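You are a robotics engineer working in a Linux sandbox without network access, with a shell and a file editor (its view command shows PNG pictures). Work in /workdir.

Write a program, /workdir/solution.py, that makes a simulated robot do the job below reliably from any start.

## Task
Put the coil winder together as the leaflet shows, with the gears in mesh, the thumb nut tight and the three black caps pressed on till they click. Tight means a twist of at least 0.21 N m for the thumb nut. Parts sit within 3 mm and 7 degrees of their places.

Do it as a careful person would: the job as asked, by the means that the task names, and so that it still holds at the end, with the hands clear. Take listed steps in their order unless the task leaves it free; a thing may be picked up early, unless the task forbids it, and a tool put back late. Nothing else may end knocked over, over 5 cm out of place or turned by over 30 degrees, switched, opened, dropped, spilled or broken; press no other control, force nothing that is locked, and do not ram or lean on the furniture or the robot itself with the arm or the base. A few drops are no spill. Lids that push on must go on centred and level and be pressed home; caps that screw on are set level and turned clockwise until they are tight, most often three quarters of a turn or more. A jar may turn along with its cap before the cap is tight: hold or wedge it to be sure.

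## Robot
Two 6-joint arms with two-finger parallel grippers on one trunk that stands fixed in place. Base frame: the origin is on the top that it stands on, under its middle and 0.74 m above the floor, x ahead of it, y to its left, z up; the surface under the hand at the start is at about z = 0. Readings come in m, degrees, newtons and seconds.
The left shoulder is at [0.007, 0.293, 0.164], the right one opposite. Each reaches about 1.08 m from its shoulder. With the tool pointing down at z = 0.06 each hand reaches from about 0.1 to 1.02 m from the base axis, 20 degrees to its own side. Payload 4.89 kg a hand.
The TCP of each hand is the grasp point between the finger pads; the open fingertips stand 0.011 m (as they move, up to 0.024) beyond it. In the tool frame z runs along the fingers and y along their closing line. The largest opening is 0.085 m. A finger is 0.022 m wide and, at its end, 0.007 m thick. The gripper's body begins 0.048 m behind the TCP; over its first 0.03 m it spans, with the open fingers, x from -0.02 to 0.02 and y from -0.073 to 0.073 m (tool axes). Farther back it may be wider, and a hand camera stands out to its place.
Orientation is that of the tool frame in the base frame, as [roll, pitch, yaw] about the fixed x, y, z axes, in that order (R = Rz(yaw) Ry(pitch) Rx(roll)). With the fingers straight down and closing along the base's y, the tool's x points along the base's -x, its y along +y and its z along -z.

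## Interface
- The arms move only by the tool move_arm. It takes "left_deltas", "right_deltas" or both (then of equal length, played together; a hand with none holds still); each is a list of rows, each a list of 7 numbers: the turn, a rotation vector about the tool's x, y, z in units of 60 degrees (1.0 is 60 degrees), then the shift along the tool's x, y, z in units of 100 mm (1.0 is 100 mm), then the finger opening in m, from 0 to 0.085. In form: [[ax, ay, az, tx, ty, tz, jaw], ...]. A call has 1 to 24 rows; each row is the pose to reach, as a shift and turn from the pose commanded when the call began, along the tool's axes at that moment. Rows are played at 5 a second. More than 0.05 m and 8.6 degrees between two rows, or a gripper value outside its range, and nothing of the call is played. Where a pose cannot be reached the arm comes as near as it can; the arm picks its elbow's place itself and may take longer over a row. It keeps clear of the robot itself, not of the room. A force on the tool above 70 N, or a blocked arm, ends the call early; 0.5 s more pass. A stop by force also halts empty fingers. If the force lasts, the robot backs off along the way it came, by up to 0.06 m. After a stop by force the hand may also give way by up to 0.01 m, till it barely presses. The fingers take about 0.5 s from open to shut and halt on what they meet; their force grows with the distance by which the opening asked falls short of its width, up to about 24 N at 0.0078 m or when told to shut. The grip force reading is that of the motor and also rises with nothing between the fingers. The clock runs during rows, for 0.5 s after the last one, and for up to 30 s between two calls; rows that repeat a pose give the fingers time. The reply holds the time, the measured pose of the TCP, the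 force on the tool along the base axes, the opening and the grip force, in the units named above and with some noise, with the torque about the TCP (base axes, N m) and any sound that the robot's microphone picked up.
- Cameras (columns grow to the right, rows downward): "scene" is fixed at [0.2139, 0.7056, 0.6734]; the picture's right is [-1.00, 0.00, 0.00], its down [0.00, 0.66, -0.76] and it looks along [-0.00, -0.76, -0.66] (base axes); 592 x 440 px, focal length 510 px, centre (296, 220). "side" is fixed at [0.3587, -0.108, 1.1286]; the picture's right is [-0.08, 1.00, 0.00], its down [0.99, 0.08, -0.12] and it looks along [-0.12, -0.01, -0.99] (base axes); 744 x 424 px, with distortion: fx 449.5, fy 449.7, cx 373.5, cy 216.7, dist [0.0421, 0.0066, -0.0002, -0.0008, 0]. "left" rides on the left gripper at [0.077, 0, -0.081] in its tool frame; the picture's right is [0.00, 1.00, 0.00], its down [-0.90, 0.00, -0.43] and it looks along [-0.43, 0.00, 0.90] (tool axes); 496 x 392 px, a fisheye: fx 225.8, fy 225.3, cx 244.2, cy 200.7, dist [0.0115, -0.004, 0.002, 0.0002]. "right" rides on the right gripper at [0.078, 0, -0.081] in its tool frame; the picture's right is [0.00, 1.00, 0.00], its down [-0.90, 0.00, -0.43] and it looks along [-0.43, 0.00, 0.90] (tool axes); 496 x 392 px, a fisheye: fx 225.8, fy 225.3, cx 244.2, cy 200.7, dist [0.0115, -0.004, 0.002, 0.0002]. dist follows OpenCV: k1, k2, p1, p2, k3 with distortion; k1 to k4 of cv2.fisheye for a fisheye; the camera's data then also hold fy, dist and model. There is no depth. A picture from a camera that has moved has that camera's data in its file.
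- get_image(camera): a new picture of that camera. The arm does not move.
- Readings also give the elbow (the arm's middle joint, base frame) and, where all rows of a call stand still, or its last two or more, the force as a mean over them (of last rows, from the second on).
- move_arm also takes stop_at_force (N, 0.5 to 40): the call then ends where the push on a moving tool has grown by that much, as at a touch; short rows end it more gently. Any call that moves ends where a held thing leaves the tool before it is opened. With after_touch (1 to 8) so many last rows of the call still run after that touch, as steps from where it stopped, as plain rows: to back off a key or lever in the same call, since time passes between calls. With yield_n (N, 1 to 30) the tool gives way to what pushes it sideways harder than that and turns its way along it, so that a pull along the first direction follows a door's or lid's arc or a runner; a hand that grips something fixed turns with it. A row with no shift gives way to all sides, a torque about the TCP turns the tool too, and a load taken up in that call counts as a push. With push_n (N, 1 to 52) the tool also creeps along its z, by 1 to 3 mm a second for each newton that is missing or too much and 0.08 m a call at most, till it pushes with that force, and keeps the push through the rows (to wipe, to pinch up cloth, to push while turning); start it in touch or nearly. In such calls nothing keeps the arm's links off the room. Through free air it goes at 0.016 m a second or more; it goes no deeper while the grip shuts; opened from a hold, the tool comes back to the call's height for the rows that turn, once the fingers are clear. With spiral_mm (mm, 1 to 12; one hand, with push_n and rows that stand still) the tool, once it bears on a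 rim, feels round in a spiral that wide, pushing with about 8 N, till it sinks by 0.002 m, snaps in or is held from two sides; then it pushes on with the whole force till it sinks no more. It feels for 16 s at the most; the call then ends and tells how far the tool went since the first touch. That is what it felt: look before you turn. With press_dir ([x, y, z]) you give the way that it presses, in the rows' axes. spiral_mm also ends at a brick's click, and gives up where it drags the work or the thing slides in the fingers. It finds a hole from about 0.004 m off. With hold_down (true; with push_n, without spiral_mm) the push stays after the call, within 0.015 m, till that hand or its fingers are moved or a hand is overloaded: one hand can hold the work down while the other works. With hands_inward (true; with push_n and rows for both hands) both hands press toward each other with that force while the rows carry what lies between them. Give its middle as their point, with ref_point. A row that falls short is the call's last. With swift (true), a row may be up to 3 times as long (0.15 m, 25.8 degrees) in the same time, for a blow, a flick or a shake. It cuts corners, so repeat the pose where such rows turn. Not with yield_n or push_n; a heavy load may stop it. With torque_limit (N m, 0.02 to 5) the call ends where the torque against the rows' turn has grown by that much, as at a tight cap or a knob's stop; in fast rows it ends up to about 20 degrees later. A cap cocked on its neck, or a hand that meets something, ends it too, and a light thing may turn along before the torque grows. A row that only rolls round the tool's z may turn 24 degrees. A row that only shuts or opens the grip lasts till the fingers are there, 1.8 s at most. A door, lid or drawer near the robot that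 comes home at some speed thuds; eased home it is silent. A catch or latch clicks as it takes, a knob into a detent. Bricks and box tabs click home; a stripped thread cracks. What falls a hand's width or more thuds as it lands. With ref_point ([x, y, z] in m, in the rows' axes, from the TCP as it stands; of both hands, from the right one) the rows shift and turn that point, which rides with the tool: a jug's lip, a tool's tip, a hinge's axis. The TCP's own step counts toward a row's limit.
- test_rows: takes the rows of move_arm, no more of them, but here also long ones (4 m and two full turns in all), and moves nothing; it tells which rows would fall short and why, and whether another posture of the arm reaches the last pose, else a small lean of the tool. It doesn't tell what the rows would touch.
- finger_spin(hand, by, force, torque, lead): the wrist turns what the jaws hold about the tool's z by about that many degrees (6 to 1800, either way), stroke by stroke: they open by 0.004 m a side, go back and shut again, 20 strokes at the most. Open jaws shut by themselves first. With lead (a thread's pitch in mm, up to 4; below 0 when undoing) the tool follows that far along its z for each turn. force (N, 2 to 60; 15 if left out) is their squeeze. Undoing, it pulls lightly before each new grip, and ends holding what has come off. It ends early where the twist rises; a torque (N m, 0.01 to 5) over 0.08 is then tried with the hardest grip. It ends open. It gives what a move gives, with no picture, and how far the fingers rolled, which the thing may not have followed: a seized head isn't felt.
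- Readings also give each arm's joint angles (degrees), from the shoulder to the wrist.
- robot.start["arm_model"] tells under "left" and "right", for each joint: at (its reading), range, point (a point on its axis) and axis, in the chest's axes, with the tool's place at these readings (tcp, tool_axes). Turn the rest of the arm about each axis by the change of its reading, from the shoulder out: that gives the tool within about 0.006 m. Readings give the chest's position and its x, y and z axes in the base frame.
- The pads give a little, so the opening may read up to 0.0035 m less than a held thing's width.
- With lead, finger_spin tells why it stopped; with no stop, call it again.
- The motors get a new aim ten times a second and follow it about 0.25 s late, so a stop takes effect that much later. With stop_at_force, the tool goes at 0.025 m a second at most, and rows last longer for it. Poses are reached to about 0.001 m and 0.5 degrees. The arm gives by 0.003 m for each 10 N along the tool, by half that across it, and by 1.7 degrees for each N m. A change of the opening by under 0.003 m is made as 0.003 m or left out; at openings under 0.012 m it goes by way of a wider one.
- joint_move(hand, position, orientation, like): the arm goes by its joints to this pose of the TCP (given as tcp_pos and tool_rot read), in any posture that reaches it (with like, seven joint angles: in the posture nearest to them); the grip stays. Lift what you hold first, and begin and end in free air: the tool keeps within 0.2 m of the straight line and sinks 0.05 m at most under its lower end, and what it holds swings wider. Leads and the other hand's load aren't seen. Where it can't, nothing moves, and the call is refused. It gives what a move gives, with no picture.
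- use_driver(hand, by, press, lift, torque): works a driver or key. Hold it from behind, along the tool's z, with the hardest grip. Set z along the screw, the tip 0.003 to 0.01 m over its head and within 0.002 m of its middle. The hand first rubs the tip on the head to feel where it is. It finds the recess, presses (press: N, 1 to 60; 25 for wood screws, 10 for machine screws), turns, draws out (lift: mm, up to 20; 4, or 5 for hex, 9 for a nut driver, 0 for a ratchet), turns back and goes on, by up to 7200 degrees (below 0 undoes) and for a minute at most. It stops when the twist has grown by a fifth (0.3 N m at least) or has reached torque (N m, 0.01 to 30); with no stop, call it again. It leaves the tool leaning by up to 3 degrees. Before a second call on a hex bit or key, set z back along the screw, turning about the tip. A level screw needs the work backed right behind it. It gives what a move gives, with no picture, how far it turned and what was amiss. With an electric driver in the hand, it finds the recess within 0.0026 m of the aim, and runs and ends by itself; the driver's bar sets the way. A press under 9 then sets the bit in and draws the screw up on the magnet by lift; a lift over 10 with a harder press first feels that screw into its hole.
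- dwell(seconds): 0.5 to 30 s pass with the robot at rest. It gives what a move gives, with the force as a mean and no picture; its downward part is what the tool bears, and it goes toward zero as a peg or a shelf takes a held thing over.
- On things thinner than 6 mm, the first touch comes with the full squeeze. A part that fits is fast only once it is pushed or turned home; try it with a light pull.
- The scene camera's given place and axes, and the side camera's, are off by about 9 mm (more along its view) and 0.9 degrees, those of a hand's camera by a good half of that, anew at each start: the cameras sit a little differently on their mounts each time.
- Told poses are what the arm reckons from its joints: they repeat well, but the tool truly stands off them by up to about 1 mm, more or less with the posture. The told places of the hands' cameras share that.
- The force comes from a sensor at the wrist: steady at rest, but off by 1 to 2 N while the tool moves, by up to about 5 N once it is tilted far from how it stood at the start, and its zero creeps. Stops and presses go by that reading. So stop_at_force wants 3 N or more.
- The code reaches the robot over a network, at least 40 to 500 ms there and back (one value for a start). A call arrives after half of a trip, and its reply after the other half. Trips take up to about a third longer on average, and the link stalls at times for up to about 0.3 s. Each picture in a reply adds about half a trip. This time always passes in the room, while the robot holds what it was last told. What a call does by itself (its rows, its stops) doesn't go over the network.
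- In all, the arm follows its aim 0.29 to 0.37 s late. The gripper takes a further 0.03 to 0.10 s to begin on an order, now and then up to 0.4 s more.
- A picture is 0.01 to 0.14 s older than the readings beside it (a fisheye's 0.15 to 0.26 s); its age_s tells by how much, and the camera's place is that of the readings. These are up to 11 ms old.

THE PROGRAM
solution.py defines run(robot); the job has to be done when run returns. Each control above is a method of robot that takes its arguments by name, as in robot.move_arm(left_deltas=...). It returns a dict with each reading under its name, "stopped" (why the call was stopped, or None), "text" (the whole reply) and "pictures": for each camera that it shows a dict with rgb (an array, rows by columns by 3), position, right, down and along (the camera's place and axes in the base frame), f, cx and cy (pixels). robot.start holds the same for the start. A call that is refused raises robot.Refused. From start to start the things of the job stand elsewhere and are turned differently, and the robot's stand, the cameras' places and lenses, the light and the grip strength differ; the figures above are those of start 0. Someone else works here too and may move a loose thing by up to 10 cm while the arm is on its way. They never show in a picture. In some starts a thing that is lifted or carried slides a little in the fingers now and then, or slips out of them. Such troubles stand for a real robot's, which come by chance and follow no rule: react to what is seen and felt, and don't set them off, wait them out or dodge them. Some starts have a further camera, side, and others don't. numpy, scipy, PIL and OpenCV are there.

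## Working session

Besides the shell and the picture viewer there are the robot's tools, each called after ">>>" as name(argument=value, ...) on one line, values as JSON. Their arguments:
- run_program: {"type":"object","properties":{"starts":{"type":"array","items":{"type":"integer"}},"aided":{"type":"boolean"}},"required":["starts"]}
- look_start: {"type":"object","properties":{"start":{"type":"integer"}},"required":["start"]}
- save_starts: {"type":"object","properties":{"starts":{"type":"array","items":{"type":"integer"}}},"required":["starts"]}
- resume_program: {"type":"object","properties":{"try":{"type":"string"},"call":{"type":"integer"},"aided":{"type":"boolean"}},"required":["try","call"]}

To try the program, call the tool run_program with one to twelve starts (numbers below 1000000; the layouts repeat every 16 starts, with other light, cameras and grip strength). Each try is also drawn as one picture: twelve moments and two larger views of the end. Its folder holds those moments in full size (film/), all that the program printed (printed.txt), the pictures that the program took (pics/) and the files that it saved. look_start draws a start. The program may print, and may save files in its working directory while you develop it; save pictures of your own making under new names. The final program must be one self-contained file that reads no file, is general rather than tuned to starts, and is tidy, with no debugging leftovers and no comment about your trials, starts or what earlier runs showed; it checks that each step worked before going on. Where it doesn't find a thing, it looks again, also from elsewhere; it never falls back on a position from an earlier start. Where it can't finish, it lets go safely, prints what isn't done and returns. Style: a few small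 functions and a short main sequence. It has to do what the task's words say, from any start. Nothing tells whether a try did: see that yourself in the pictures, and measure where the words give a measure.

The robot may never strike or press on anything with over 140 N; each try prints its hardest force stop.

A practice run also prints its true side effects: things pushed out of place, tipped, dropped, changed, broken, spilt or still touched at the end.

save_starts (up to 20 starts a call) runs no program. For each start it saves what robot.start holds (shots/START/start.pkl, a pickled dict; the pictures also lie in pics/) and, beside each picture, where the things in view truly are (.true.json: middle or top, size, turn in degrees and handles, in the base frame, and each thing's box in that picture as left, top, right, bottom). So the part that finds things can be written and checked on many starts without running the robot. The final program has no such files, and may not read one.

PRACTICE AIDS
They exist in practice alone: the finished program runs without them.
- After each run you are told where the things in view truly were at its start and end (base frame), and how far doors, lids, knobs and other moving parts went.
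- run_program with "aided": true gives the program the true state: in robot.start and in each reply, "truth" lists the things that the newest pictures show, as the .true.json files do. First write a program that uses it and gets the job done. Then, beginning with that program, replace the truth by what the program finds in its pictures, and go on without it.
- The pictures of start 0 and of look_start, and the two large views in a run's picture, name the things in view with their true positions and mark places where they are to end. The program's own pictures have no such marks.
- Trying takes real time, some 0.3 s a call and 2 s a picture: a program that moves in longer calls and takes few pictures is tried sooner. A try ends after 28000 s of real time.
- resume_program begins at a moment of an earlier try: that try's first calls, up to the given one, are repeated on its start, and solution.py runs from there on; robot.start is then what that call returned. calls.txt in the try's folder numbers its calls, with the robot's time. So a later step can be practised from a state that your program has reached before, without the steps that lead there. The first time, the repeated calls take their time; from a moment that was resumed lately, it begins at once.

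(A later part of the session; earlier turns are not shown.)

```bash
cd /workdir/runs; for s in 2 5 6 11; do echo == $s; grep -n "70\|overload\|above" 013_start$s/log.txt | grep -i "70 N\|overload\|above 70\|exceed" | cut -c1-420; done; echo; grep -h "press" 013_start2/log.txt | cut -c1-330
```

```text
== 2
282:252 r 543s lower<fit {'push_n': 8, 'spiral_mm': 4} p=[276.9 -36.5  57.8] y=90.0 t=0.4 F=[-0.8, 0.5, 1.5] Tz=0.0 w=17.2 g=28.9 stops so far: 1, the hardest at 70 N stopped in row 3 (right hand): the force on the tool passed its limit at 70 N (the readings are from after the stop);  is now the measured one
284:253 r 544s grip<release  p=[276.9 -36.5  57.8] y=90.0 t=0.4 F=[-0.9, 0.7, 0.8] Tz=-0.02 w=31.3 g=0.2 stops so far: 1, the hardest at 70 N
285:254 r 546s rise<release  p=[276.7 -36.8 117.5] y=90.0 t=0.4 F=[0.5, 0.7, 0.0] Tz=-0.02 w=31.3 g=0.1 stops so far: 1, the hardest at 70 N
286:255 r 547s travel<on_post  p=[277.  -36.2 110.6] y=90.0 t=0.5 F=[-0.3, 0.9, 0.2] Tz=-0.01 w=85.2 g=0.0 stops so far: 1, the hardest at 70 N
287:256 r 548s travel<on_post  p=[276.3 -36.8 109.7] y=90.0 t=0.2 F=[-1.3, 0.6, 1.0] Tz=0.0 w=85.2 g=0.0 stops so far: 1, the hardest at 70 N
291:258 r 549s travel<outlooks  p=[276.1 -36.9 135. ] y=90.0 t=0.2 F=[-0.1, -0.4, -0.4] Tz=-0.03 w=85.2 g=0.0 stops so far: 1, the hardest at 70 N
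292:259 r 553s travel<outlooks  p=[ 370.3 -290.4  134.8] y=-0.1 t=0.1 F=[-0.9, -0.1, 0.6] Tz=-0.02 w=85.2 g=0.2 stops so far: 1, the hardest at 70 N
293:260 r 555s travel<outlooks  p=[ 369.9 -289.9  300. ] y=0.0 t=0.1 F=[-1.4, -0.1, 0.2] Tz=-0.03 w=85.2 g=0.1 stops so far: 1, the hardest at 70 N
296:263 r 557s travel<hover  p=[ 369.2 -289.9  110.1] y=0.0 t=0.1 F=[-0.1, 0.4, 0.8] Tz=-0.02 w=85.2 g=0.1 stops so far: 1, the hardest at 70 N
297:264 r 559s travel<hover  p=[ 369.8 -289.3  110.1] y=25.3 t=16.3 F=[0.1, 0.2, 0.9] Tz=-0.02 w=85.2 g=0.0 stops so far: 1, the hardest at 70 N
298:265 r 561s travel<hover  p=[ 261.9 -325.   109.3] y=25.1 t=16.0 F=[1.3, -0.3, 1.3] Tz=-0.05 w=85.2 g=0.1 stops so far: 1, the hardest at 70 N
299:266 r 562s travel<hover  p=[ 260.7 -324.5   99.7] y=25.7 t=16.0 F=[0.4, -0.5, 1.1] Tz=-0.03 w=85.2 g=0.1 stops so far: 1, the hardest at 70 N
302:269 r 564s take<pick  p=[ 258.9 -333.3   84.2] y=-4.9 t=16.1 F=[-0.4, 0.1, 0.6] Tz=-0.01 w=34.3 g=0.1 stops so far: 1, the hardest at 70 N
303:270 r 567s take<pick {'stop_at_force': 5} p=[ 246.4 -332.2   42. ] y=-4.2 t=15.8 F=[-0.1, 0.2, 1.2] Tz=-0.02 w=34.3 g=0.0 stops so far: 1, the hardest at 70 N
304:271 r 569s grip<take  p=[ 246.4 -332.3   42.1] y=-4.2 t=15.8 F=[-0.4, 0.0, 1.0] Tz=-0.03 w=20.1 g=26.2 stops so far: 1, the hardest at 70 N
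305:272 r 570s travel<put_down  p=[ 246.3 -332.2   99.9] y=-4.2 t=15.8 F=[-0.3, 0.2, -0.2] Tz=-0.03 w=20.1 g=25.7 stops so far: 1, the hardest at 70 N
306:273 r 573s travel<put_down  p=[163.2 -18.2  99.1] y=60.0 t=16.1 F=[0.9, -0.1, 0.7] Tz=-0.05 w=20.1 g=26.1 stops so far: 1, the hardest at 70 N
307:274 r 574s travel<put_down  p=[163.1 -18.   58.7] y=60.0 t=15.6 F=[0.4, 0.7, 0.5] Tz=-0.01 w=20.1 g=25.3 stops so far: 1, the hardest at 70 N
308:275 r 576s put_down<pick {'stop_at_force': 3} p=[163.3 -18.4  37.8] y=60.0 t=15.7 F=[0.3, 0.5, 1.8] Tz=-0.01 w=20.1 g=26.2 stops so far: 1, the hardest at 70 N stopped in row 2 (right hand): FORCE
309:276 r 578s grip<release  p=[163.3 -18.4  37.8] y=60.0 t=15.7 F=[0.2, 0.5, 1.2] Tz=-0.01 w=34.0 g=0.1 stops so far: 1, the hardest at 70 N
310:277 r 579s rise<release  p=[163.4 -18.2  98.1] y=60.0 t=15.7 F=[0.3, -0.1, 0.2] Tz=-0.04 w=34.0 g=0.0 stops so far: 1, the hardest at 70 N
311:278 r 581s put_down<pick  p=[162.9 -18.3 135.2] y=59.9 t=0.2 F=[-0.4, 0.9, -0.3] Tz=-0.03 w=34.0 g=0.2 stops so far: 1, the hardest at 70 N
312:280 r 582s travel<hover  p=[162.  -20.2 134.8] y=75.8 t=0.2 F=[-0.7, 0.5, -0.2] Tz=-0.03 w=85.2 g=0.1 stops so far: 1, the hardest at 70 N
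313:281 r 584s travel<hover  p=[162.3 -19.9  95.3] y=75.8 t=0.2 F=[-0.9, 0.3, 0.4] Tz=-0.01 w=85.2 g=0.0 stops so far: 1, the hardest at 70 N
316:284 r 586s take<pick  p=[161.9 -21.6  79.9] y=45.5 t=0.1 F=[-0.9, -0.3, 0.2] Tz=-0.01 w=34.0 g=0.0 stops so far: 1, the hardest at 70 N
317:285 r 589s take<pick {'stop_at_force': 5} p=[161.4 -21.5  36.1] y=45.6 t=0.1 F=[-0.6, 0.8, 0.0] Tz=-0.01 w=34.0 g=0.1 stops so far: 1, the hardest at 70 N
318:286 r 590s grip<take  p=[161.5 -21.4  36.2] y=45.6 t=0.3 F=[-0.7, 1.2, 1.2] Tz=-0.01 w=19.6 g=27.5 stops so far: 1, the hardest at 70 N
319:287 r 592s travel<line_up  p=[161.6 -21.9 134.5] y=45.6 t=0.4 F=[-0.5, 0.2, -0.8] Tz=-0.03 w=19.6 g=27.1 stops so far: 1, the hardest at 70 N
320:288 r 594s travel<line_up  p=[276.6 -66.6 135. ] y=90.0 t=0.3 F=[-0.4, 0.2, 0.2] Tz=-0.02 w=19.6 g=27.2 stops so far: 1, the hardest at 70 N
321:289 r 595s travel<line_up  p=[276.6 -67.1  94.7] y=90.0 t=0.4 F=[0.0, 0.9, 0.0] Tz=-0.01 w=19.6 g=27.7 stops so far: 1, the hardest at 70 N
324:291 r 598s sink<lower {'stop_at_force': 4} p=[276.7 -67.8  61.3] y=90.0 t=0.4 F=[-0.6, 1.9, -0.7] Tz=-0.03 w=19.6 g=26.4 stops so far: 1, the hardest at 70 N stopped in row 2 (right hand): FORCE
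326:292 r 601s lower<fit {'push_n': 3} p=[276.9 -67.4  52.6] y=110.1 t=0.4 F=[-0.4, 0.2, 0.3] Tz=0.0 w=19.6 g=26.4 stops so far: 1, the hardest at 70 N
328:293 r 602s sink<lower {'stop_at_force': 4} p=[276.9 -67.4  52.2] y=110.1 t=0.4 F=[-0.6, 0.2, 0.5] Tz=0.0 w=19.6 g=27.3 stops so far: 1, the hardest at 70 N stopped in row 2 (right hand): FORCE
330:294 r 603s grip<release  p=[276.9 -67.4  52.2] y=110.1 t=0.4 F=[-0.9, 0.2, -0.2] Tz=0.0 w=33.7 g=0.1 stops so far: 1, the hardest at 70 N
331:295 r 605s rise<release  p=[276.9 -67.4 112. ] y=110.1 t=0.4 F=[-0.2, 0.9, -0.5] Tz=-0.02 w=33.7 g=0.1 stops so far: 1, the hardest at 70 N
332:296 r 606s travel<on_post  p=[276.7 -67.2 110. ] y=89.9 t=0.3 F=[-0.6, 0.8, 0.3] Tz=-0.01 w=85.2 g=0.1 stops so far: 1, the hardest at 70 N
336:298 r 608s travel<outlooks  p=[276.6 -67.5 135.4] y=90.0 t=0.2 F=[-0.6, 0.5, -0.1] Tz=-0.03 w=85.2 g=0.0 stops so far: 1, the hardest at 70 N
337:299 r 611s travel<outlooks  p=[ 370.3 -289.6  135.1] y=0.0 t=0.3 F=[-0.1, 1.1, 0.2] Tz=-0.01 w=85.2 g=0.0 stops so far: 1, the hardest at 70 N
338:300 r 613s travel<outlooks  p=[ 370.2 -290.1  299.8] y=-0.0 t=0.2 F=[-1.2, 0.5, -1.6] Tz=-0.03 w=85.2 g=0.1 stops so far: 1, the hardest at 70 N
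341:303 r 616s travel<hover  p=[ 369.5 -290.7  134.7] y=0.0 t=0.3 F=[-0.3, 0.0, 0.4] Tz=-0.01 w=85.2 g=0.0 stops so far: 1, the hardest at 70 N
342:304 r 617s travel<hover  p=[ 379.7 -325.4  134.7] y=16.4 t=0.4 F=[-0.5, 0.9, 0.1] Tz=-0.02 w=85.2 g=0.1 stops so far: 1, the hardest at 70 N
343:305 r 618s travel<hover  p=[ 378.5 -326.8   85.9] y=16.4 t=0.1 F=[-0.5, 0.7, 0.6] Tz=-0.01 w=85.2 g=0.0 stops so far: 1, the hardest at 70 N
346:307 r 622s take<pick  p=[ 378.1 -325.8   70.9] y=90.9 t=0.1 F=[-0.2, 0.2, 1.0] Tz=-0.01 w=70.4 g=0.0 stops so far: 1, the hardest at 70 N
347:308 r 624s take<pick {'stop_at_force': 5} p=[ 378.4 -325.4   25.4] y=91.3 t=0.1 F=[0.1, 0.5, 1.2] Tz=-0.01 w=70.4 g=0.1 stops so far: 1, the hardest at 70 N
348:309 r 626s grip<take  p=[ 378.3 -325.4   25.5] y=91.3 t=0.1 F=[-0.3, 0.5, 0.6] Tz=-0.01 w=55.9 g=26.7 stops so far: 1, the hardest at 70 N
349:310 r 628s travel<line_up  p=[ 377.9 -326.   135.1] y=91.3 t=0.1 F=[-0.7, 0.5, -0.2] Tz=-0.03 w=55.9 g=27.0 stops so far: 1, the hardest at 70 N
350:311 r 630s travel<line_up  p=[ 277.3 -110.9  135. ] y=89.8 t=0.2 F=[-0.9, -0.1, -0.5] Tz=-0.03 w=55.9 g=26.5 stops so far: 1, the hardest at 70 N
351:312 r 632s travel<line_up  p=[ 276.5 -111.1   79.2] y=89.8 t=0.3 F=[-0.9, 0.5, 0.2] Tz=0.0 w=55.9 g=26.7 stops so far: 1, the hardest at 70 N
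354:314 r 634s sink<lower {'stop_at_force': 4} p=[ 276.7 -110.9   52.2] y=89.8 t=0.4 F=[-0.3, 1.3, -1.0] Tz=-0.02 w=55.9 g=26.7 stops so far: 1, the hardest at 70 N stopped in row 2 (right hand): FORCE
356:315 r 637s lower<fit {'push_n': 3} p=[ 277.1 -111.    48.4] y=110.1 t=0.4 F=[-2.0, 4.4, -0.3] Tz=-0.01 w=55.9 g=26.7 stops so far: 1, the hardest at 70 N
358:316 r 641s lower<fit {'push_n': 3} p=[ 277.1 -111.    42.9] y=69.8 t=0.2 F=[-3.0, 3.2, 1.0] Tz=-0.01 w=55.9 g=26.9 stops so far: 1, the hardest at 70 N
360:317 r 642s sink<lower {'stop_at_force': 4} p=[ 276.8 -111.    37.5] y=69.8 t=0.1 F=[-0.1, 0.4, 1.0] Tz=0.0 w=55.9 g=26.4 stops so far: 1, the hardest at 70 N stopped in row 2 (right hand): FORCE
362:318 r 644s lower<fit  p=[ 276.8 -110.9   37.9] y=89.7 t=0.1 F=[-1.0, 0.7, -0.3] Tz=-0.01 w=55.9 g=26.7 stops so far: 1, the hardest at 70 N
363:319 r 646s grip<release  p=[ 276.8 -110.9   37.9] y=89.7 t=0.1 F=[-1.1, 1.0, 0.1] Tz=-0.01 w=70.0 g=0.0 stops so far: 1, the hardest at 70 N
364:320 r 647s rise<release  p=[ 277.1 -110.8   98.2] y=89.6 t=0.1 F=[-0.9, 0.0, -1.0] Tz=-0.02 w=70.0 g=0.1 stops so far: 1, the hardest at 70 N
365:321 r 648s travel<on_post  p=[ 276.7 -110.9  109.5] y=89.6 t=0.1 F=[-0.9, 0.1, -0.4] Tz=-0.01 w=84.8 g=0.1 stops so far: 1, the hardest at 70 N
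366:322 r 649s travel<on_post  p=[ 277.4 -111.7  110. ] y=90.2 t=0.1 F=[-0.5, 0.2, -0.8] Tz=-0.01 w=84.8 g=0.1 stops so far: 1, the hardest at 70 N
370:324 r 651s travel<outlooks  p=[ 277.5 -111.7  135.2] y=90.2 t=0.1 F=[-0.7, 0.2, -0.5] Tz=-0.02 w=84.8 g=0.0 stops so far: 1, the hardest at 70 N
371:325 r 654s travel<outlooks  p=[ 369.5 -290.1  135.2] y=-0.1 t=0.4 F=[-0.9, 1.5, -0.8] Tz=-0.01 w=84.8 g=0.0 stops so far: 1, the hardest at 70 N
372:326 r 656s travel<outlooks  p=[ 370.2 -289.7  300.1] y=0.0 t=0.1 F=[0.1, 0.4, 0.6] Tz=-0.02 w=84.8 g=0.2 stops so far: 1, the hardest at 70 N
375:329 r 659s travel<hover  p=[ 370.5 -289.6  135.3] y=0.0 t=0.1 F=[-0.5, 0.5, 0.1] Tz=0.0 w=84.8 g=0.1 stops so far: 1, the hardest at 70 N
376:330 r 661s travel<hover  p=[ 310.2 -240.1  134.8] y=35.9 t=0.1 F=[-0.1, -0.1, -0.4] Tz=-0.02 w=84.8 g=0.0 stops so far: 1, the hardest at 70 N
377:331 r 662s travel<hover  p=[ 310.6 -240.2   90.9] y=35.8 t=0.0 F=[0.0, 0.9, 0.1] Tz=-0.01 w=84.8 g=0.1 stops so far: 1, the hardest at 70 N
380:334 r 664s take<pick  p=[ 310.  -240.3   76.6] y=35.5 t=0.0 F=[-0.4, 0.8, 0.0] Tz=0.0 w=31.3 g=0.1 stops so far: 1, the hardest at 70 N
381:335 r 667s take<pick {'stop_at_force': 5} p=[ 309.9 -239.4   31. ] y=35.5 t=0.0 F=[-1.0, 0.6, 0.3] Tz=0.0 w=31.3 g=0.0 stops so far: 1, the hardest at 70 N
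382:336 r 669s grip<take  p=[ 309.9 -239.4   31. ] y=36.0 t=0.0 F=[-0.6, 0.1, 0.7] Tz=-0.01 w=16.8 g=30.1 stops so far: 1, the hardest at 70 N
383:337 r 670s travel<line_up  p=[ 310.  -239.6  134.7] y=36.0 t=0.0 F=[-0.7, 0.7, 0.1] Tz=-0.02 w=16.8 g=29.5 stops so far: 1, the hardest at 70 N
384:338 r 673s travel<line_up  p=[256.1  15.7 134.4] y=89.7 t=0.1 F=[-0.9, 0.1, 0.5] Tz=-0.02 w=16.8 g=28.8 stops so far: 1, the hardest at 70 N
385:339 r 674s travel<line_up  p=[255.5  15.3  98.6] y=90.1 t=0.0 F=[-1.0, 0.2, 0.3] Tz=0.0 w=16.8 g=29.8 stops so far: 1, the hardest at 70 N
388:341 r 676s sink<lower {'stop_at_force': 4} p=[254.9  15.1  78.2] y=90.1 t=0.0 F=[-0.3, 0.4, 1.2] Tz=0.0 w=16.8 g=29.6 stops so far: 1, the hardest at 70 N stopped in row 2 (right hand): FORCE
390:342 r 678s grip<release  p=[254.9  15.   78.1] y=90.1 t=0.0 F=[-0.6, 0.9, 0.5] Tz=0.0 w=30.8 g=0.1 stops so far: 1, the hardest at 70 N
391:343 r 680s rise<release  p=[255.  15. 138.] y=90.1 t=0.0 F=[-0.8, 0.0, -0.2] Tz=-0.03 w=30.8 g=0.0 stops so far: 1, the hardest at 70 N
392:344 r 681s travel<on_post  p=[254.9  14.9 109.9] y=90.1 t=0.1 F=[-0.5, 0.2, 0.8] Tz=-0.01 w=85.2 g=0.0 stops so far: 1, the hardest at 70 N
393:345 r 682s travel<on_post  p=[254.8  14.8 109.9] y=90.1 t=0.1 F=[-0.6, 0.2, 1.2] Tz=-0.01 w=85.2 g=0.1 stops so far: 1, the hardest at 70 N
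396:347 r 684s grip<press  p=[254.7  15.3 109.9] y=90.1 t=0.3 F=[-1.0, 0.1, 0.1] Tz=0.0 w=0.0 g=23.3 stops so far: 1, the hardest at 70 N
397:348 r 685s press<fit  p=[254.9  15.4 101. ] y=90.1 t=0.3 F=[-0.8, 0.2, 0.4] Tz=0.0 w=0.0 g=23.7 stops so far: 1, the hardest at 70 N
398:349 r 687s press<fit {'stop_at_force': 3} p=[255.2  15.5  89. ] y=90.1 t=0.3 F=[-1.6, -0.3, 1.7] Tz=0.0 w=0.0 g=20.7 stops so far: 1, the hardest at 70 N stopped in row 2 (right hand): FORCE
400:350 r 689s press<fit {'push_n': 15} p=[255.3  15.5  88.6] y=90.1 t=0.3 F=[-3.8, -2.9, 14.4] Tz=0.0 w=0.0 g=21.2 stops so far: 1, the hardest at 70 N
401:351 r 691s press<fit {'push_n': 30} p=[255.4  15.4  87.5] y=90.1 t=0.3 F=[-6.8, -5.9, 30.2] Tz=0.0 w=0.0 g=20.8 heard: snap stops so far: 1, the hardest at 70 N
403:352 r 693s rise<press  p=[254.7  15.  137.2] y=90.1 t=0.2 F=[-0.9, 0.5, -0.1] Tz=-0.02 w=0.0 g=23.2 stops so far: 1, the hardest at 70 N
405:353 r 696s travel<outlooks  p=[ 370.5 -289.4  136.9] y=-0.1 t=0.1 F=[-0.8, 0.7, 0.2] Tz=-0.01 w=85.2 g=0.0 stops so far: 1, the hardest at 70 N
406:354 r 698s travel<outlooks  p=[ 370.8 -290.4  300.4] y=-0.1 t=0.3 F=[-0.2, 0.2, -0.2] Tz=-0.03 w=85.2 g=0.1 stops so far: 1, the hardest at 70 N
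409:357 r 701s travel<hover  p=[ 370.6 -290.6  134.5] y=-0.1 t=0.3 F=[-0.3, 0.1, 0.6] Tz=-0.01 w=85.2 g=0.1 stops so far: 1, the hardest at 70 N
410:358 r 702s travel<hover  p=[ 304.7 -294.1  135.3] y=27.3 t=0.1 F=[-0.7, 0.3, -0.3] Tz=0.0 w=85.2 g=0.1 stops so far: 1, the hardest at 70 N
411:359 r 704s travel<hover  p=[ 304.5 -294.4   90.6] y=27.2 t=0.1 F=[-0.3, -0.2, 0.1] Tz=-0.01 w=85.2 g=0.0 stops so far: 1, the hardest at 70 N
414:362 r 705s take<pick  p=[ 304.2 -294.7   76.1] y=27.2 t=0.1 F=[-0.1, 0.1, 0.4] Tz=0.0 w=31.3 g=0.2 stops so far: 1, the hardest at 70 N
415:363 r 708s take<pick {'stop_at_force': 5} p=[ 304.2 -294.7   31. ] y=27.2 t=0.4 F=[-1.2, 0.1, 0.1] Tz=0.0 w=31.3 g=0.0 stops so far: 1, the hardest at 70 N
416:364 r 710s grip<take  p=[ 304.2 -294.7   31. ] y=27.2 t=0.4 F=[-1.7, -0.1, 0.6] Tz=0.0 w=16.0 g=27.3 stops so far: 1, the hardest at 70 N
417:365 r 711s travel<line_up  p=[ 303.6 -294.9  135.4] y=27.2 t=0.1 F=[-1.2, 0.6, -0.3] Tz=-0.02 w=16.0 g=26.5 stops so far: 1, the hardest at 70 N
418:366 r 714s travel<line_up  p=[275.9 -66.2 134.5] y=90.2 t=0.3 F=[-1.0, 0.3, -0.2] Tz=-0.01 w=16.0 g=27.2 stops so far: 1, the hardest at 70 N
419:367 r 715s travel<line_up  p=[277.1 -67.3  84.7] y=90.2 t=0.3 F=[-0.1, 0.0, 0.1] Tz=0.0 w=16.0 g=27.2 stops so far: 1, the hardest at 70 N
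422:369 r 717s sink<lower {'stop_at_force': 4} p=[276.8 -66.9  71.6] y=90.2 t=0.3 F=[-0.8, 0.8, 0.3] Tz=-0.02 w=16.0 g=26.7 stops so far: 1, the hardest at 70 N stopped in row 2 (right hand): FORCE
424:370 r 724s lower<fit {'push_n': 8, 'spiral_mm': 4} p=[277.3 -68.2  65.2] y=90.2 t=0.9 F=[-1.9, 0.4, 1.3] Tz=-0.01 w=15.6 g=27.5 the right tool went since the first touch: [0.0002, -0.0009, -0.0001] stops so far: 1, the hardest at 70 N stopped in row 3 (right hand): it sank and bears again, or is held from two sides;  is now the measured one
426:371 r 726s grip<release  p=[277.3 -68.1  65.2] y=90.2 t=1.0 F=[-0.7, -0.2, 0.4] Tz=-0.01 w=29.9 g=0.1 stops so far: 1, the hardest at 70 N
427:372 r 727s rise<release  p=[277.1 -68.  124.8] y=90.2 t=0.8 F=[-0.6, 0.0, 0.0] Tz=-0.02 w=29.9 g=0.1 stops so far: 1, the hardest at 70 N
428:373 r 728s travel<on_post  p=[277.4 -67.9 110.1] y=90.2 t=0.7 F=[-0.2, 0.2, 0.5] Tz=0.0 w=85.2 g=0.0 stops so far: 1, the hardest at 70 N
429:374 r 729s travel<on_post  p=[276.7 -67.1 110.1] y=90.2 t=0.2 F=[0.2, -0.7, -0.4] Tz=-0.01 w=85.2 g=0.0 stops so far: 1, the hardest at 70 N
432:376 r 731s grip<press  p=[276.7 -67.1 110. ] y=90.2 t=0.2 F=[-0.3, -0.7, -0.3] Tz=-0.01 w=0.0 g=21.6 stops so far: 1, the hardest at 70 N
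< truncated lines 100-494 >
...d): it sank and bears again, or is held from two sides;  is now the measured one
464:410 r 884s grip<release  p=[305.1  65.   78.1] y=90.0 t=0.3 F=[-0.3, -0.2, 0.3] Tz=0.0 w=31.3 g=0.0 stops so far: 1, the hardest at 70 N
465:411 r 886s rise<release  p=[304.8  65.1 138.3] y=90.0 t=0.3 F=[-0.4, -0.3, -0.2] Tz=-0.04 w=31.3 g=0.0 stops so far: 1, the hardest at 70 N
466:412 r 887s travel<on_post  p=[304.9  65.2 109.6] y=90.0 t=0.2 F=[-0.3, -0.1, 1.1] Tz=0.01 w=84.8 g=0.1 stops so far: 1, the hardest at 70 N
467:413 r 888s travel<on_post  p=[304.7  66.2 110. ] y=90.0 t=0.4 F=[-0.2, -0.7, 1.1] Tz=-0.01 w=84.8 g=0.1 stops so far: 1, the hardest at 70 N
470:415 r 891s grip<press  p=[304.7  66.2 109.9] y=90.0 t=0.4 F=[-0.4, -0.8, 0.8] Tz=0.0 w=0.0 g=28.7 stops so far: 1, the hardest at 70 N
471:416 r 892s press<fit  p=[305.6  65.4 101.1] y=90.0 t=0.4 F=[0.1, -0.1, 0.7] Tz=0.01 w=0.0 g=28.2 stops so far: 1, the hardest at 70 N
472:417 r 894s press<fit {'stop_at_force': 3} p=[305.4  67.2  89.1] y=90.0 t=0.2 F=[0.3, -0.2, 1.9] Tz=0.0 w=0.0 g=26.9 stops so far: 1, the hardest at 70 N stopped in row 2 (right hand): FORCE
474:418 r 896s press<fit {'push_n': 15} p=[305.4  67.6  88.8] y=90.0 t=0.2 F=[-2.9, -3.2, 15.9] Tz=0.0 w=0.0 g=26.9 stops so far: 1, the hardest at 70 N
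475:419 r 899s press<fit {'push_n': 30} p=[305.8  67.3  87.4] y=90.0 t=0.1 F=[-5.5, -7.3, 30.7] Tz=-0.02 w=0.0 g=27.1 heard: snap stops so far: 1, the hardest at 70 N
477:420 r 900s rise<press  p=[305.3  67.1 136.4] y=90.0 t=0.2 F=[-0.1, -0.7, 0.4] Tz=-0.02 w=0.0 g=27.9 stops so far: 1, the hardest at 70 N
479:421 r 904s travel<outlooks  p=[ 370.  -290.4  135.9] y=0.2 t=0.0 F=[-0.4, -0.4, 0.3] Tz=-0.01 w=85.2 g=0.2 stops so far: 1, the hardest at 70 N
480:422 r 906s travel<outlooks  p=[ 370.1 -290.3  300. ] y=-0.3 t=0.1 F=[0.3, -0.3, 0.2] Tz=-0.02 w=85.2 g=0.0 stops so far: 1, the hardest at 70 N
483:425 r 910s travel<hover  p=[ 370.4 -289.7  135.1] y=-0.3 t=0.1 F=[0.1, -0.3, 0.7] Tz=0.02 w=85.2 g=0.1 stops so far: 1, the hardest at 70 N
484:426 r 912s travel<hover  p=[ 534.9 -252.8  135. ] y=19.5 t=0.3 F=[-0.5, -0.4, 1.0] Tz=-0.01 w=85.2 g=0.0 stops so far: 1, the hardest at 70 N
485:427 r 913s travel<hover  p=[ 534.2 -252.9   91.1] y=19.5 t=0.3 F=[0.2, -1.0, 0.7] Tz=0.03 w=85.2 g=0.0 stops so far: 1, the hardest at 70 N
488:430 r 916s take<pick  p=[ 536.2 -253.4   76.4] y=19.1 t=0.3 F=[0.0, -0.3, 0.8] Tz=0.0 w=30.8 g=0.0 stops so far: 1, the hardest at 70 N
489:431 r 919s take<pick {'stop_at_force': 5} p=[ 536.3 -252.8   30.4] y=19.6 t=0.4 F=[-0.4, -0.5, 0.8] Tz=0.0 w=30.8 g=0.1 stops so far: 1, the hardest at 70 N
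490:432 r 921s grip<take  p=[ 536.3 -252.8   30.5] y=19.6 t=0.4 F=[0.0, 0.0, 1.1] Tz=0.0 w=16.8 g=30.3 stops so far: 1, the hardest at 70 N
491:433 r 922s travel<line_up  p=[ 536.3 -253.1  134.8] y=19.6 t=0.5 F=[-0.2, -0.3, 0.3] Tz=-0.02 w=16.8 g=30.0 stops so far: 1, the hardest at 70 N
492:434 r 926s travel<line_up  p=[327.8 -16.1 134.6] y=89.8 t=0.4 F=[0.2, -0.5, 0.5] Tz=-0.01 w=16.8 g=30.0 stops so far: 1, the hardest at 70 N
493:435 r 927s travel<line_up  p=[327.4 -16.3  83.9] y=89.8 t=0.5 F=[-0.2, -0.5, 0.6] Tz=0.0 w=16.8 g=29.6 stops so far: 1, the hardest at 70 N
496:437 r 930s sink<lower {'stop_at_force': 4} p=[326.8 -17.2  70.3] y=89.8 t=0.1 F=[1.1, -1.6, -0.3] Tz=-0.02 w=16.8 g=29.6 stops so far: 1, the hardest at 70 N stopped in row 1 (right hand): FORCE
498:438 r 936s lower<fit {'push_n': 8, 'spiral_mm': 4} p=[327.3 -17.9  64.5] y=89.8 t=0.8 F=[-0.1, 0.3, 2.0] Tz=0.01 w=16.8 g=29.7 the right tool went since the first touch: [0.0, -0.0009, 0.0001] stops so far: 1, the hardest at 70 N stopped in row 3 (right hand): it sank and bears again, or is held from two sides;  is now the measured one
500:439 r 938s grip<release  p=[327.2 -17.9  64.5] y=89.9 t=0.8 F=[-0.3, -0.3, 1.3] Tz=0.01 w=31.3 g=0.0 stops so far: 1, the hardest at 70 N
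501:440 r 940s rise<release  p=[327.1 -17.8 124.8] y=89.9 t=0.8 F=[-0.1, -0.8, 0.3] Tz=-0.03 w=31.3 g=0.0 stops so far: 1, the hardest at 70 N
502:441 r 941s travel<on_post  p=[327.  -17.7 109.8] y=89.9 t=0.5 F=[-0.5, -0.6, 0.5] Tz=0.0 w=84.8 g=0.0 stops so far: 1, the hardest at 70 N
503:442 r 943s travel<on_post  p=[327.6 -16.6 109.9] y=89.9 t=0.5 F=[-0.3, -0.1, 1.1] Tz=0.01 w=84.8 g=0.0 stops so far: 1, the hardest at 70 N
506:444 r 945s grip<press  p=[327.6 -16.6 109.9] y=89.9 t=0.5 F=[-0.7, -0.3, 0.7] Tz=0.01 w=0.0 g=27.4 stops so far: 1, the hardest at 70 N
507:445 r 947s press<fit  p=[327.2 -16.7  88.3] y=89.9 t=0.3 F=[-0.4, -0.7, 1.2] Tz=0.0 w=0.0 g=27.4 stops so far: 1, the hardest at 70 N
508:446 r 948s press<fit {'stop_at_force': 3} p=[326.9 -15.6  76.1] y=89.9 t=0.3 F=[-0.2, -0.4, 1.9] Tz=0.02 w=0.0 g=27.0 stops so far: 1, the hardest at 70 N stopped in row 2 (right hand): FORCE
510:447 r 951s press<fit {'push_n': 15} p=[327.  -15.3  75.7] y=89.9 t=0.3 F=[-3.4, -2.8, 14.7] Tz=0.02 w=0.0 g=26.9 stops so far: 1, the hardest at 70 N
511:448 r 953s press<fit {'push_n': 30} p=[327.1 -15.3  74.7] y=89.8 t=0.4 F=[-6.4, -5.6, 28.5] Tz=0.0 w=0.0 g=26.8 heard: snap stops so far: 1, the hardest at 70 N
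513:449 r 955s rise<press  p=[326.9 -15.6 124.3] y=89.9 t=0.3 F=[0.2, -0.3, 0.3] Tz=-0.02 w=0.0 g=27.2 stops so far: 1, the hardest at 70 N
515:450 r 956s travel<outlooks  p=[327.  -15.8 135.5] y=89.9 t=0.2 F=[-0.4, -0.5, 0.4] Tz=-0.01 w=84.8 g=0.0 stops so far: 1, the hardest at 70 N
516:451 r 960s travel<outlooks  p=[ 370.1 -290.3  134.8] y=-0.2 t=0.3 F=[-0.2, 0.1, 0.7] Tz=-0.01 w=84.8 g=0.0 stops so far: 1, the hardest at 70 N
517:452 r 962s travel<outlooks  p=[ 369.5 -290.7  300. ] y=0.2 t=0.2 F=[0.0, -1.1, 0.0] Tz=-0.01 w=84.8 g=0.0 stops so far: 1, the hardest at 70 N
520:455 r 965s travel<hover  p=[ 369.4 -291.   135.2] y=0.3 t=0.2 F=[-0.7, -0.4, 1.3] Tz=0.0 w=84.8 g=0.0 stops so far: 1, the hardest at 70 N
521:456 r 967s travel<hover  p=[ 476.  -227.7  134.4] y=24.8 t=0.1 F=[-0.9, -1.0, 0.0] Tz=-0.01 w=84.8 g=0.1 stops so far: 1, the hardest at 70 N
522:457 r 969s travel<hover  p=[ 475.6 -229.3   91.5] y=24.7 t=0.0 F=[-0.2, -0.7, 1.0] Tz=0.01 w=84.8 g=0.0 stops so far: 1, the hardest at 70 N
525:460 r 971s take<pick  p=[ 476.1 -228.3   75.9] y=24.7 t=0.0 F=[-0.4, -0.7, 0.9] Tz=0.01 w=31.6 g=0.2 stops so far: 1, the hardest at 70 N
526:461 r 974s take<pick {'stop_at_force': 5} p=[ 476.  -228.5   30.8] y=24.7 t=0.0 F=[0.1, -0.4, 0.8] Tz=0.0 w=31.6 g=0.1 stops so far: 1, the hardest at 70 N
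527:462 r 976s grip<take  p=[ 476.  -228.4   30.9] y=24.7 t=0.0 F=[0.2, -0.5, 1.1] Tz=0.0 w=16.8 g=32.3 stops so far: 1, the hardest at 70 N
528:463 r 978s travel<line_up  p=[ 475.7 -228.4  135.1] y=24.7 t=0.0 F=[0.2, -0.7, 0.6] Tz=-0.03 w=16.8 g=32.6 stops so far: 1, the hardest at 70 N
529:464 r 981s travel<line_up  p=[327.7 -60.4 134.5] y=89.8 t=0.4 F=[0.1, -0.6, 0.6] Tz=0.0 w=16.8 g=32.4 stops so far: 1, the hardest at 70 N
530:465 r 983s travel<line_up  p=[326.2 -61.2  84.9] y=89.7 t=0.4 F=[-0.1, 0.2, 1.2] Tz=0.0 w=16.8 g=32.1 stops so far: 1, the hardest at 70 N
533:467 r 985s sink<lower {'stop_at_force': 4} p=[327.3 -60.9  71.9] y=90.2 t=0.2 F=[0.1, -0.3, 0.6] Tz=-0.01 w=16.8 g=32.8 stops so far: 1, the hardest at 70 N stopped in row 1 (right hand): FORCE
535:468 r 992s lower<fit {'push_n': 8, 'spiral_mm': 4} p=[327.  -62.9  64.3] y=90.2 t=1.1 F=[0.1, 0.1, 1.7] Tz=0.02 w=16.8 g=32.0 the right tool went since the first touch: [-0.0001, -0.0017, -0.0013] stops so far: 1, the hardest at 70 N stopped in row 3 (right hand): it sank and bears again, or is held from two sides;  is now the measured one
537:469 r 994s grip<release  p=[326.9 -62.9  64.3] y=90.2 t=1.0 F=[-0.1, -0.2, 0.7] Tz=0.02 w=30.8 g=0.0 stops so far: 1, the hardest at 70 N
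538:470 r 996s rise<release  p=[327.4 -63.1 124.4] y=90.2 t=0.8 F=[-0.1, -0.6, 0.1] Tz=-0.02 w=30.8 g=0.1 stops so far: 1, the hardest at 70 N
539:471 r 998s travel<on_post  p=[326.9 -63.  109.8] y=90.2 t=0.7 F=[0.0, -0.3, 0.6] Tz=0.0 w=85.2 g=0.0 stops so far: 1, the hardest at 70 N
540:472 r 999s travel<on_post  p=[327.  -60.6 110. ] y=90.2 t=0.3 F=[0.1, -0.4, 0.9] Tz=0.01 w=85.2 g=0.0 stops so far: 1, the hardest at 70 N
543:474 r 1002s grip<press  p=[327.  -60.6 109.9] y=90.2 t=0.3 F=[0.1, -0.5, 0.9] Tz=0.01 w=0.0 g=29.3 stops so far: 1, the hardest at 70 N
544:475 r 1003s press<fit  p=[327.3 -60.5  88.9] y=90.2 t=0.4 F=[0.0, -0.3, 1.3] Tz=0.04 w=0.0 g=28.8 stops so far: 1, the hardest at 70 N
545:476 r 1005s press<fit {'stop_at_force': 3} p=[327.2 -60.4  76.2] y=90.2 t=0.3 F=[0.2, 0.3, 2.1] Tz=0.0 w=0.0 g=27.1 stops so far: 1, the hardest at 70 N stopped in row 2 (right hand): FORCE
547:477 r 1008s press<fit {'push_n': 15} p=[327.1 -60.5  74.8] y=90.2 t=0.3 F=[-3.1, -2.5, 14.4] Tz=0.0 w=0.0 g=26.5 heard: snap stops so far: 1, the hardest at 70 N
549:478 r 1009s rise<press  p=[326.5 -60.9 129.6] y=90.2 t=0.3 F=[-0.2, 0.0, 0.0] Tz=0.0 w=0.0 g=29.4 stops so far: 1, the hardest at 70 N
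551:479 r 1011s travel<outlooks  p=[326.6 -60.5 135.4] y=90.2 t=0.4 F=[0.0, -0.5, -0.1] Tz=-0.03 w=85.2 g=0.0 stops so far: 1, the hardest at 70 N
552:480 r 1014s travel<outlooks  p=[400.3  30.7 134.2] y=0.1 t=0.1 F=[-0.2, -0.9, 0.1] Tz=-0.01 w=85.2 g=0.0 stops so far: 1, the hardest at 70 N
553:481 r 1016s travel<outlooks  p=[399.8  30.3 300.4] y=-0.3 t=0.4 F=[0.2, 0.0, 0.1] Tz=-0.01 w=85.2 g=0.1 stops so far: 1, the hardest at 70 N
556:484 r 1020s travel<hover  p=[399.1  30.9 135.1] y=-0.3 t=0.2 F=[0.2, -0.2, 1.1] Tz=0.0 w=85.2 g=0.0 stops so far: 1, the hardest at 70 N
557:485 r 1022s travel<hover  p=[443.  -15.  135.2] y=46.8 t=0.1 F=[-0.1, 0.5, 0.1] Tz=-0.03 w=85.2 g=0.0 stops so far: 1, the hardest at 70 N
558:486 r 1024s travel<hover  p=[442.2 -15.   80.6] y=46.7 t=0.4 F=[0.1, -0.5, 0.5] Tz=0.02 w=85.2 g=0.1 stops so far: 1, the hardest at 70 N
561:488 r 1026s take<pick  p=[442.8 -14.9  90.7] y=46.7 t=0.2 F=[0.3, -0.4, 0.0] Tz=-0.01 w=28.1 g=0.1 stops so far: 1, the hardest at 70 N
562:489 r 1029s take<pick {'stop_at_force': 5} p=[442.6 -14.6  44.7] y=46.7 t=0.2 F=[0.1, 0.1, 1.2] Tz=0.01 w=28.1 g=0.1 stops so far: 1, the hardest at 70 N
563:490 r 1031s grip<take  p=[442.6 -14.5  44.8] y=46.7 t=0.2 F=[-0.1, 0.0, 1.3] Tz=0.01 w=13.6 g=29.5 stops so far: 1, the hardest at 70 N
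564:491 r 1033s travel<line_up  p=[442.4 -14.9 134.9] y=46.7 t=0.3 F=[-0.1, -0.2, 0.0] Tz=-0.02 w=13.6 g=29.9 stops so far: 1, the hardest at 70 N
565:492 r 1035s travel<line_up  p=[327.6  15.3 135.7] y=90.0 t=0.4 F=[0.3, -0.3, 0.3] Tz=0.01 w=13.6 g=28.9 stops so far: 1, the hardest at 70 N
566:493 r 1037s travel<line_up  p=[327.1  13.8 104.4] y=89.9 t=0.2 F=[0.1, -0.4, 0.9] Tz=0.01 w=13.6 g=29.4 stops so far: 1, the hardest at 70 N
569:495 r 1040s sink<lower {'stop_at_force': 4} p=[327.   14.5  77.3] y=89.9 t=0.2 F=[0.3, -0.4, 0.8] Tz=0.01 w=13.6 g=29.5 stops so far: 1, the hardest at 70 N stopped in row 2 (right hand): FORCE
571:496 r 1042s grip<release  p=[327.   14.6  77.3] y=89.9 t=0.2 F=[-0.4, 0.2, 0.6] Tz=0.01 w=27.5 g=0.0 stops so far: 1, the hardest at 70 N
572:497 r 1043s rise<release  p=[326.9  14.7 137.3] y=89.9 t=0.1 F=[0.1, -0.4, 0.1] Tz=-0.01 w=27.5 g=0.1 stops so far: 1, the hardest at 70 N
573:498 r 1045s travel<on_post  p=[326.6  14.6 116.7] y=89.9 t=0.2 F=[-0.3, -0.7, 0.8] Tz=0.02 w=85.2 g=0.1 stops so far: 1, the hardest at 70 N
574:499 r 1047s travel<on_post  p=[327.5  15.  116.8] y=89.9 t=0.2 F=[0.0, -0.5, 0.4] Tz=0.01 w=85.2 g=0.1 stops so far: 1, the hardest at 70 N
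577:501 r 1049s travel<park  p=[327.4  14.6 134.7] y=89.9 t=0.1 F=[-0.3, -0.5, 0.3] Tz=-0.01 w=85.2 g=0.1 stops so far: 1, the hardest at 70 N
578:502 r 1052s travel<park  p=[ 369.9 -290.2  134.7] y=0.0 t=0.3 F=[-0.1, -0.2, 0.2] Tz=0.0 w=85.2 g=0.0 stops so far: 1, the hardest at 70 N
579:503 r 1054s travel<park  p=[ 371.  -290.6  299.5] y=0.1 t=0.4 F=[0.3, -0.3, 0.1] Tz=-0.01 w=85.2 g=0.0 stops so far: 1, the hardest at 70 N

# STEP pressure plate
136 l LOOK check_hold<line_up pressure plate [277, 78, 105] yaw 30.0 tilt 0
142 l LOOK on_post<fit pressure plate [276, 78, 74] yaw 30.0 tilt 0
179 l LOOK on_post<tighten brake pad [277, 78, 65] yaw 24.0 tilt 0; pressure plate [276, 78, 73] yaw 30.0 tilt 0; thumb nut [277, 78, 85] yaw -138.0 tilt 0
347 r 684s grip<press  p=[254.7  15.3 109.9] y=90.1 t=0.3 F=[-1.0, 0.1, 0.1] Tz=0.0 w=0.0 g=23.3 stops so far: 1, the hardest at 70 N
348 r 685s press<fit  p=[254.9  15.4 101. ] y=90.1 t=0.3 F=[-0.8, 0.2, 0.4] Tz=0.0 w=0.0 g=23.7 stops so far: 1, the hardest at 70 N
349 r 687s press<fit {'stop_at_force': 3} p=[255.2  15.5  89. ] y=90.1 t=0.3 F=[-1.6, -0.3, 1.7] Tz=0.0 w=0.0 g=20.7 stops so far: 1, the hardest at 70 N stopped in row 2 (right hand): FORCE
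350 r 689s press<fit {'push_n': 15} p=[255.3  15.5  88.6] y=90.1 t=0.3 F=[-3.8, -2.9, 14.4] Tz=0.0 w=0.0 g=21.2 stops so far: 1, the hardest at 70 N
351 r 691s press<fit {'push_n': 30} p=[255.4  15.4  87.5] y=90.1 t=0.3 F=[-6.8, -5.9, 30.2] Tz=0.0 w=0.0 g=20.8 heard: snap stops so far: 1, the hardest at 70 N
352 r 693s rise<press  p=[254.7  15.  137.2] y=90.1 t=0.2 F=[-0.9, 0.5, -0.1] Tz=-0.02 w=0.0 g=23.2 stops so far: 1, the hardest at 70 N
376 r 731s grip<press  p=[276.7 -67.1 110. ] y=90.2 t=0.2 F=[-0.3, -0.7, -0.3] Tz=-0.01 w=0.0 g=21.6 stops so far: 1, the hardest at 70 N
377 r 733s press<fit  p=[276.5 -67.1  88.7] y=90.2 t=0.2 F=[-0.9, -0.2, 0.2] Tz=0.0 w=0.0 g=20.7 stops so far: 1, the hardest at 70 N
378 r 734s press<fit {'stop_at_force': 3} p=[276.4 -66.9  75.9] y=90.2 t=0.4 F=[-0.6, -0.4, 2.1] Tz=-0.01 w=0.0 g=20.9 stops so far: 1, the hardest at 70 N stopped in row 2 (right hand): FORCE
379 r 736s press<fit {'push_n': 15} p=[276.5 -66.4  75.5] y=90.2 t=0.4 F=[-3.4, -2.7, 14.6] Tz=-0.01 w=0.0 g=21.0 stops so far: 1, the hardest at 70 N
380 r 739s press<fit {'push_n': 30} p=[276.7 -66.9  74.5] y=90.2 t=0.4 F=[-5.9, -5.5, 29.0] Tz=0.01 w=0.0 g=20.7 heard: snap stops so far: 1, the hardest at 70 N
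381 r 740s rise<press  p=[275.8 -67.2 123.9] y=90.2 t=0.3 F=[-0.7, 0.3, 0.1] Tz=-0.01 w=0.0 g=21.8 stops so far: 1, the hardest at 70 N
406 r 779s grip<press  p=[ 276.7 -111.8  110. ] y=89.9 t=0.3 F=[-0.8, 0.8, 0.2] Tz=0.0 w=0.0 g=25.1 stops so far: 1, the hardest at 70 N
407 r 781s press<fit  p=[ 276.8 -111.4   88.2] y=89.9 t=0.2 F=[-0.5, -0.1, 0.1] Tz=0.0 w=0.0 g=25.8 stops so far: 1, the hardest at 70 N
408 r 782s press<fit {'stop_at_force': 3} p=[ 276.8 -111.5   75.8] y=89.9 t=0.2 F=[-0.6, 0.0, 1.8] Tz=-0.01 w=0.0 g=21.1 stops so far: 1, the hardest at 70 N stopped in row 2 (right hand): FORCE
409 r 784s press<fit {'push_n': 15} p=[ 276.8 -111.    75.5] y=89.9 t=0.2 F=[-3.5, -1.6, 14.9] Tz=-0.01 w=0.0 g=20.4 stops so far: 1, the hardest at 70 N
410 r 787s press<fit {'push_n': 30} p=[ 276.8 -111.3   74.4] y=89.9 t=0.3 F=[-7.0, -4.3, 29.5] Tz=-0.02 w=0.0 g=21.2 heard: snap stops so far: 1, the hardest at 70 N
411 r 788s rise<press  p=[ 276.8 -111.2  124.1] y=89.9 t=0.2 F=[0.0, 0.2, -0.8] Tz=-0.01 w=0.0 g=25.0 stops so far: 1, the hardest at 70 N
```

```bash
cd /workdir/runs; grep -c "ELBOW" 013_start*/log.txt; grep -l "leant" 013_start*/log.txt; grep -h "ELBOW" 013_start10/log.txt 013_start26/log.txt | head -20; ls 013_start2 | grep -v pkl
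```

```text
013_start10/log.txt:1
013_start11/log.txt:0
013_start17/log.txt:1
013_start2/log.txt:1
013_start26/log.txt:1
013_start3/log.txt:0
013_start33/log.txt:1
013_start5/log.txt:0
013_start6/log.txt:1
013_start7/log.txt:0
013_start8/log.txt:1
013_start9/log.txt:0
# ELBOW 0.071 416
# ELBOW 0.072 560
calls.txt
film
film.png
log.txt
pics
printed.txt
solution.py
```

```bash
cd /workdir/dev; sed -i "s/extra = re.sub(r'hardest press of base, trunk or arm so far: \\\\d+ N stops so far: \\\\d+', '', extra)/extra = re.sub(r'(hardest press of base, trunk or arm so far: 0 N )?stops so far: \\\\d+(, the hardest at \\\\d+ N)?', '', extra)/" spy.py; grep -n "re.sub" spy.py; cd ../runs; for s in 2 5 6 11; do echo == $s; n=$(grep -n "passed its limit" 013_start$s/log.txt | head -1 | cut -d: -f1); grep -c "passed its limit" 013_start$s/log.txt; sed -n "$((n-5)),$((n+1))p" 013_start$s/log.txt | cut -c1-250; done
```

```text
36:                extra = re.sub(r'(hardest press of base, trunk or arm so far: 0 N )?stops so far: \d+(, the hardest at \d+ N)?', '', extra)
== 2
1
249 r 539s travel<line_up  p=[276.2 -36.7  83.6] y=90.0 t=0.4 F=[-0.5, -0.1, -0.9] Tz=-0.02 w=17.2 g=28.6 
250 r LOOK check_hold<line_up chuck pinion [276, -36, 60] yaw -62.0 tilt 0
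# in hand [ 1.5  0.  -1.2] 1.0
251 r 541s sink<lower {'stop_at_force': 4} p=[276.4 -36.9  69.4] y=90.0 t=0.3 F=[-0.2, 0.8, -0.8] Tz=-0.03 w=17.2 g=28.7 stopped in row 1 (right hand): FORCE
# foot 0.0276 seat 0.0158
252 r 543s lower<fit {'push_n': 8, 'spiral_mm': 4} p=[276.9 -36.5  57.8] y=90.0 t=0.4 F=[-0.8, 0.5, 1.5] Tz=0.0 w=17.2 g=28.9 stops so far: 1, the hardest at 70 N stopped in row 3 (right hand): the force on the tool passed its limit at 70 N (the read
# foot 0.016
== 5
1
247 r 539s travel<line_up  p=[ 407.5 -307.5  134.6] y=17.7 t=0.2 F=[0.0, -0.2, -1.1] Tz=-0.02 w=16.8 g=28.1 
248 r 542s travel<line_up  p=[329.5 -85.6 134.1] y=89.7 t=0.3 F=[-0.1, -0.4, -0.7] Tz=0.01 w=16.8 g=27.3 
249 r 544s travel<line_up  p=[326.8 -86.2  84.8] y=89.7 t=0.3 F=[-0.5, 0.0, -0.8] Tz=0.01 w=16.8 g=27.4 
250 r LOOK check_hold<line_up chuck pinion [326, -86, 60] yaw -21.0 tilt 0
# in hand [ 0.9  0.2 -1.5] 0.91
251 r 546s sink<lower {'stop_at_force': 4} p=[327.6 -86.6  58.6] y=89.7 t=0.1 F=[-0.4, -0.2, -0.7] Tz=0.0 w=16.8 g=27.7 stops so far: 1, the hardest at 70 N stopped in row 2 (right hand): the force on the tool passed its limit at 70 N (the readings a
# foot 0.016 seat 0.0158
== 6
1
# ELBOW 0.065 251
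251 r 552s travel<line_up  p=[276.4 -35.6 134.9] y=90.1 t=0.3 F=[-0.2, -0.4, -1.1] Tz=-0.02 w=17.7 g=33.1 
252 r 553s travel<line_up  p=[277.2 -36.4  83.6] y=90.1 t=0.4 F=[0.2, -0.3, -0.7] Tz=0.01 w=17.7 g=33.7 
253 r LOOK check_hold<line_up chuck pinion [277, -36, 60] yaw -33.0 tilt 0
# in hand [ 1.2 -0.2 -0.7] 1.0
254 r 556s sink<lower {'stop_at_force': 4} p=[276.7 -36.8  58. ] y=90.1 t=0.4 F=[0.2, -0.5, -0.5] Tz=-0.01 w=17.7 g=33.5 stops so far: 1, the hardest at 70 N stopped in row 2 (right hand): the force on the tool passed its limit at 70 N (the readings 
# foot 0.0161 seat 0.0158
== 11
1
323 r 728s travel<line_up  p=[ 410.1 -205.7  134.9] y=31.4 t=0.3 F=[0.1, 0.2, -0.3] Tz=-0.03 w=17.7 g=36.3 
324 r 730s travel<line_up  p=[326.7  14.  135.4] y=90.4 t=0.3 F=[-0.2, -0.6, -0.7] Tz=0.0 w=17.7 g=36.6 
325 r 732s travel<line_up  p=[327.1  13.9  83.5] y=89.9 t=0.3 F=[0.2, -0.4, 0.5] Tz=0.03 w=17.7 g=36.3 
326 r LOOK check_hold<line_up chuck pinion [327, 14, 60] yaw -54.0 tilt 0
# in hand [ 0.9  0.5 -0.9] 1.0
327 r 735s sink<lower {'stop_at_force': 4} p=[327.2  14.   57.9] y=89.9 t=0.3 F=[-0.2, -0.3, 0.1] Tz=0.01 w=17.7 g=36.7 stops so far: 1, the hardest at 70 N stopped in row 2 (right hand): the force on the tool passed its limit at 70 N (the readings a
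# foot 0.016 seat 0.0158
```

```bash
cd /workdir/runs; for s in 8 11 26; do echo == $s; grep -n "left the tool\|thud" 013_start$s/log.txt | sed -E 's/F=.*g=[0-9.]+//' | cut -c1-220; grep "LOOK" 013_start$s/log.txt | grep -v "tilt 0$" | grep "tilt" | cut -c1-200; done
```

```text
== 8
460:392 r 822s travel<line_up  p=[355.7  -7.3 134.9] y=80.3 t=0.1  heard: thud stopped in row 6 (right hand): the held thing left the tool;  is now the measured one
461:# TROUBLE mandrel stopped in row 6 (right hand): the held thing left the tool; the commanded pose is now the measured one
98 l LOOK check_hold<line_up brake pad [327, 129, 104] yaw 15.0 tilt 1
120 l LOOK check_hold<line_up pressure plate [327, 128, 104] yaw 18.0 tilt 1
399 r LOOK on_post<fit winding mandrel [446, 15, 7] yaw 27.0 tilt 90
== 11
79:72 l 128s travel<line_up  p=[340.  399.1 134.3] y=-4.5 t=0.1  stopped in row 4 (left hand): the held thing left the tool;  is now the measured one
80:# TROUBLE spool stopped in row 4 (left hand): the held thing left the tool; the commanded pose is now the measured one
100:91 l 160s travel<line_up  p=[341.5 399.3 134.9] y=-4.0 t=0.3  stopped in row 4 (left hand): the held thing left the tool;  is now the measured one
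101:# TROUBLE spool stopped in row 4 (left hand): the held thing left the tool; the commanded pose is now the measured one
290:263 l 627s travel<line_up  p=[271.3  64.6 134.6] y=32.7 t=0.2  heard: thud stopped in row 13 (left hand): the held thing left the tool;  is now the measured one
291:# TROUBLE guide pulley stopped in row 13 (left hand): the held thing left the tool; the commanded pose is now the measured one
113 l LOOK check_hold<line_up wire spool [327, 129, 120] yaw 16.0 tilt 1
152 l LOOK check_hold<line_up brake pad [327, 128, 104] yaw 43.0 tilt 1
381 r LOOK check_hold<line_up crank gear [326, -62, 78] yaw -97.0 tilt 1
494 r LOOK check_hold<line_up winding mandrel [327, 14, 92] yaw -13.0 tilt 1
== 26
267:243 l 556s travel<line_up  p=[229.7  89.7 134.7] y=44.1 t=0.4  heard: thud stopped in row 16 (left hand): the held thing left the tool;  is now the measured one
268:# TROUBLE guide pulley stopped in row 16 (left hand): the held thing left the tool; the commanded pose is now the measured one
77 l LOOK check_hold<line_up wire spool [278, 178, 120] yaw 8.0 tilt 1
250 l LOOK on_post<fit guide pulley [199, 82, 7] yaw -148.0 tilt 180
```

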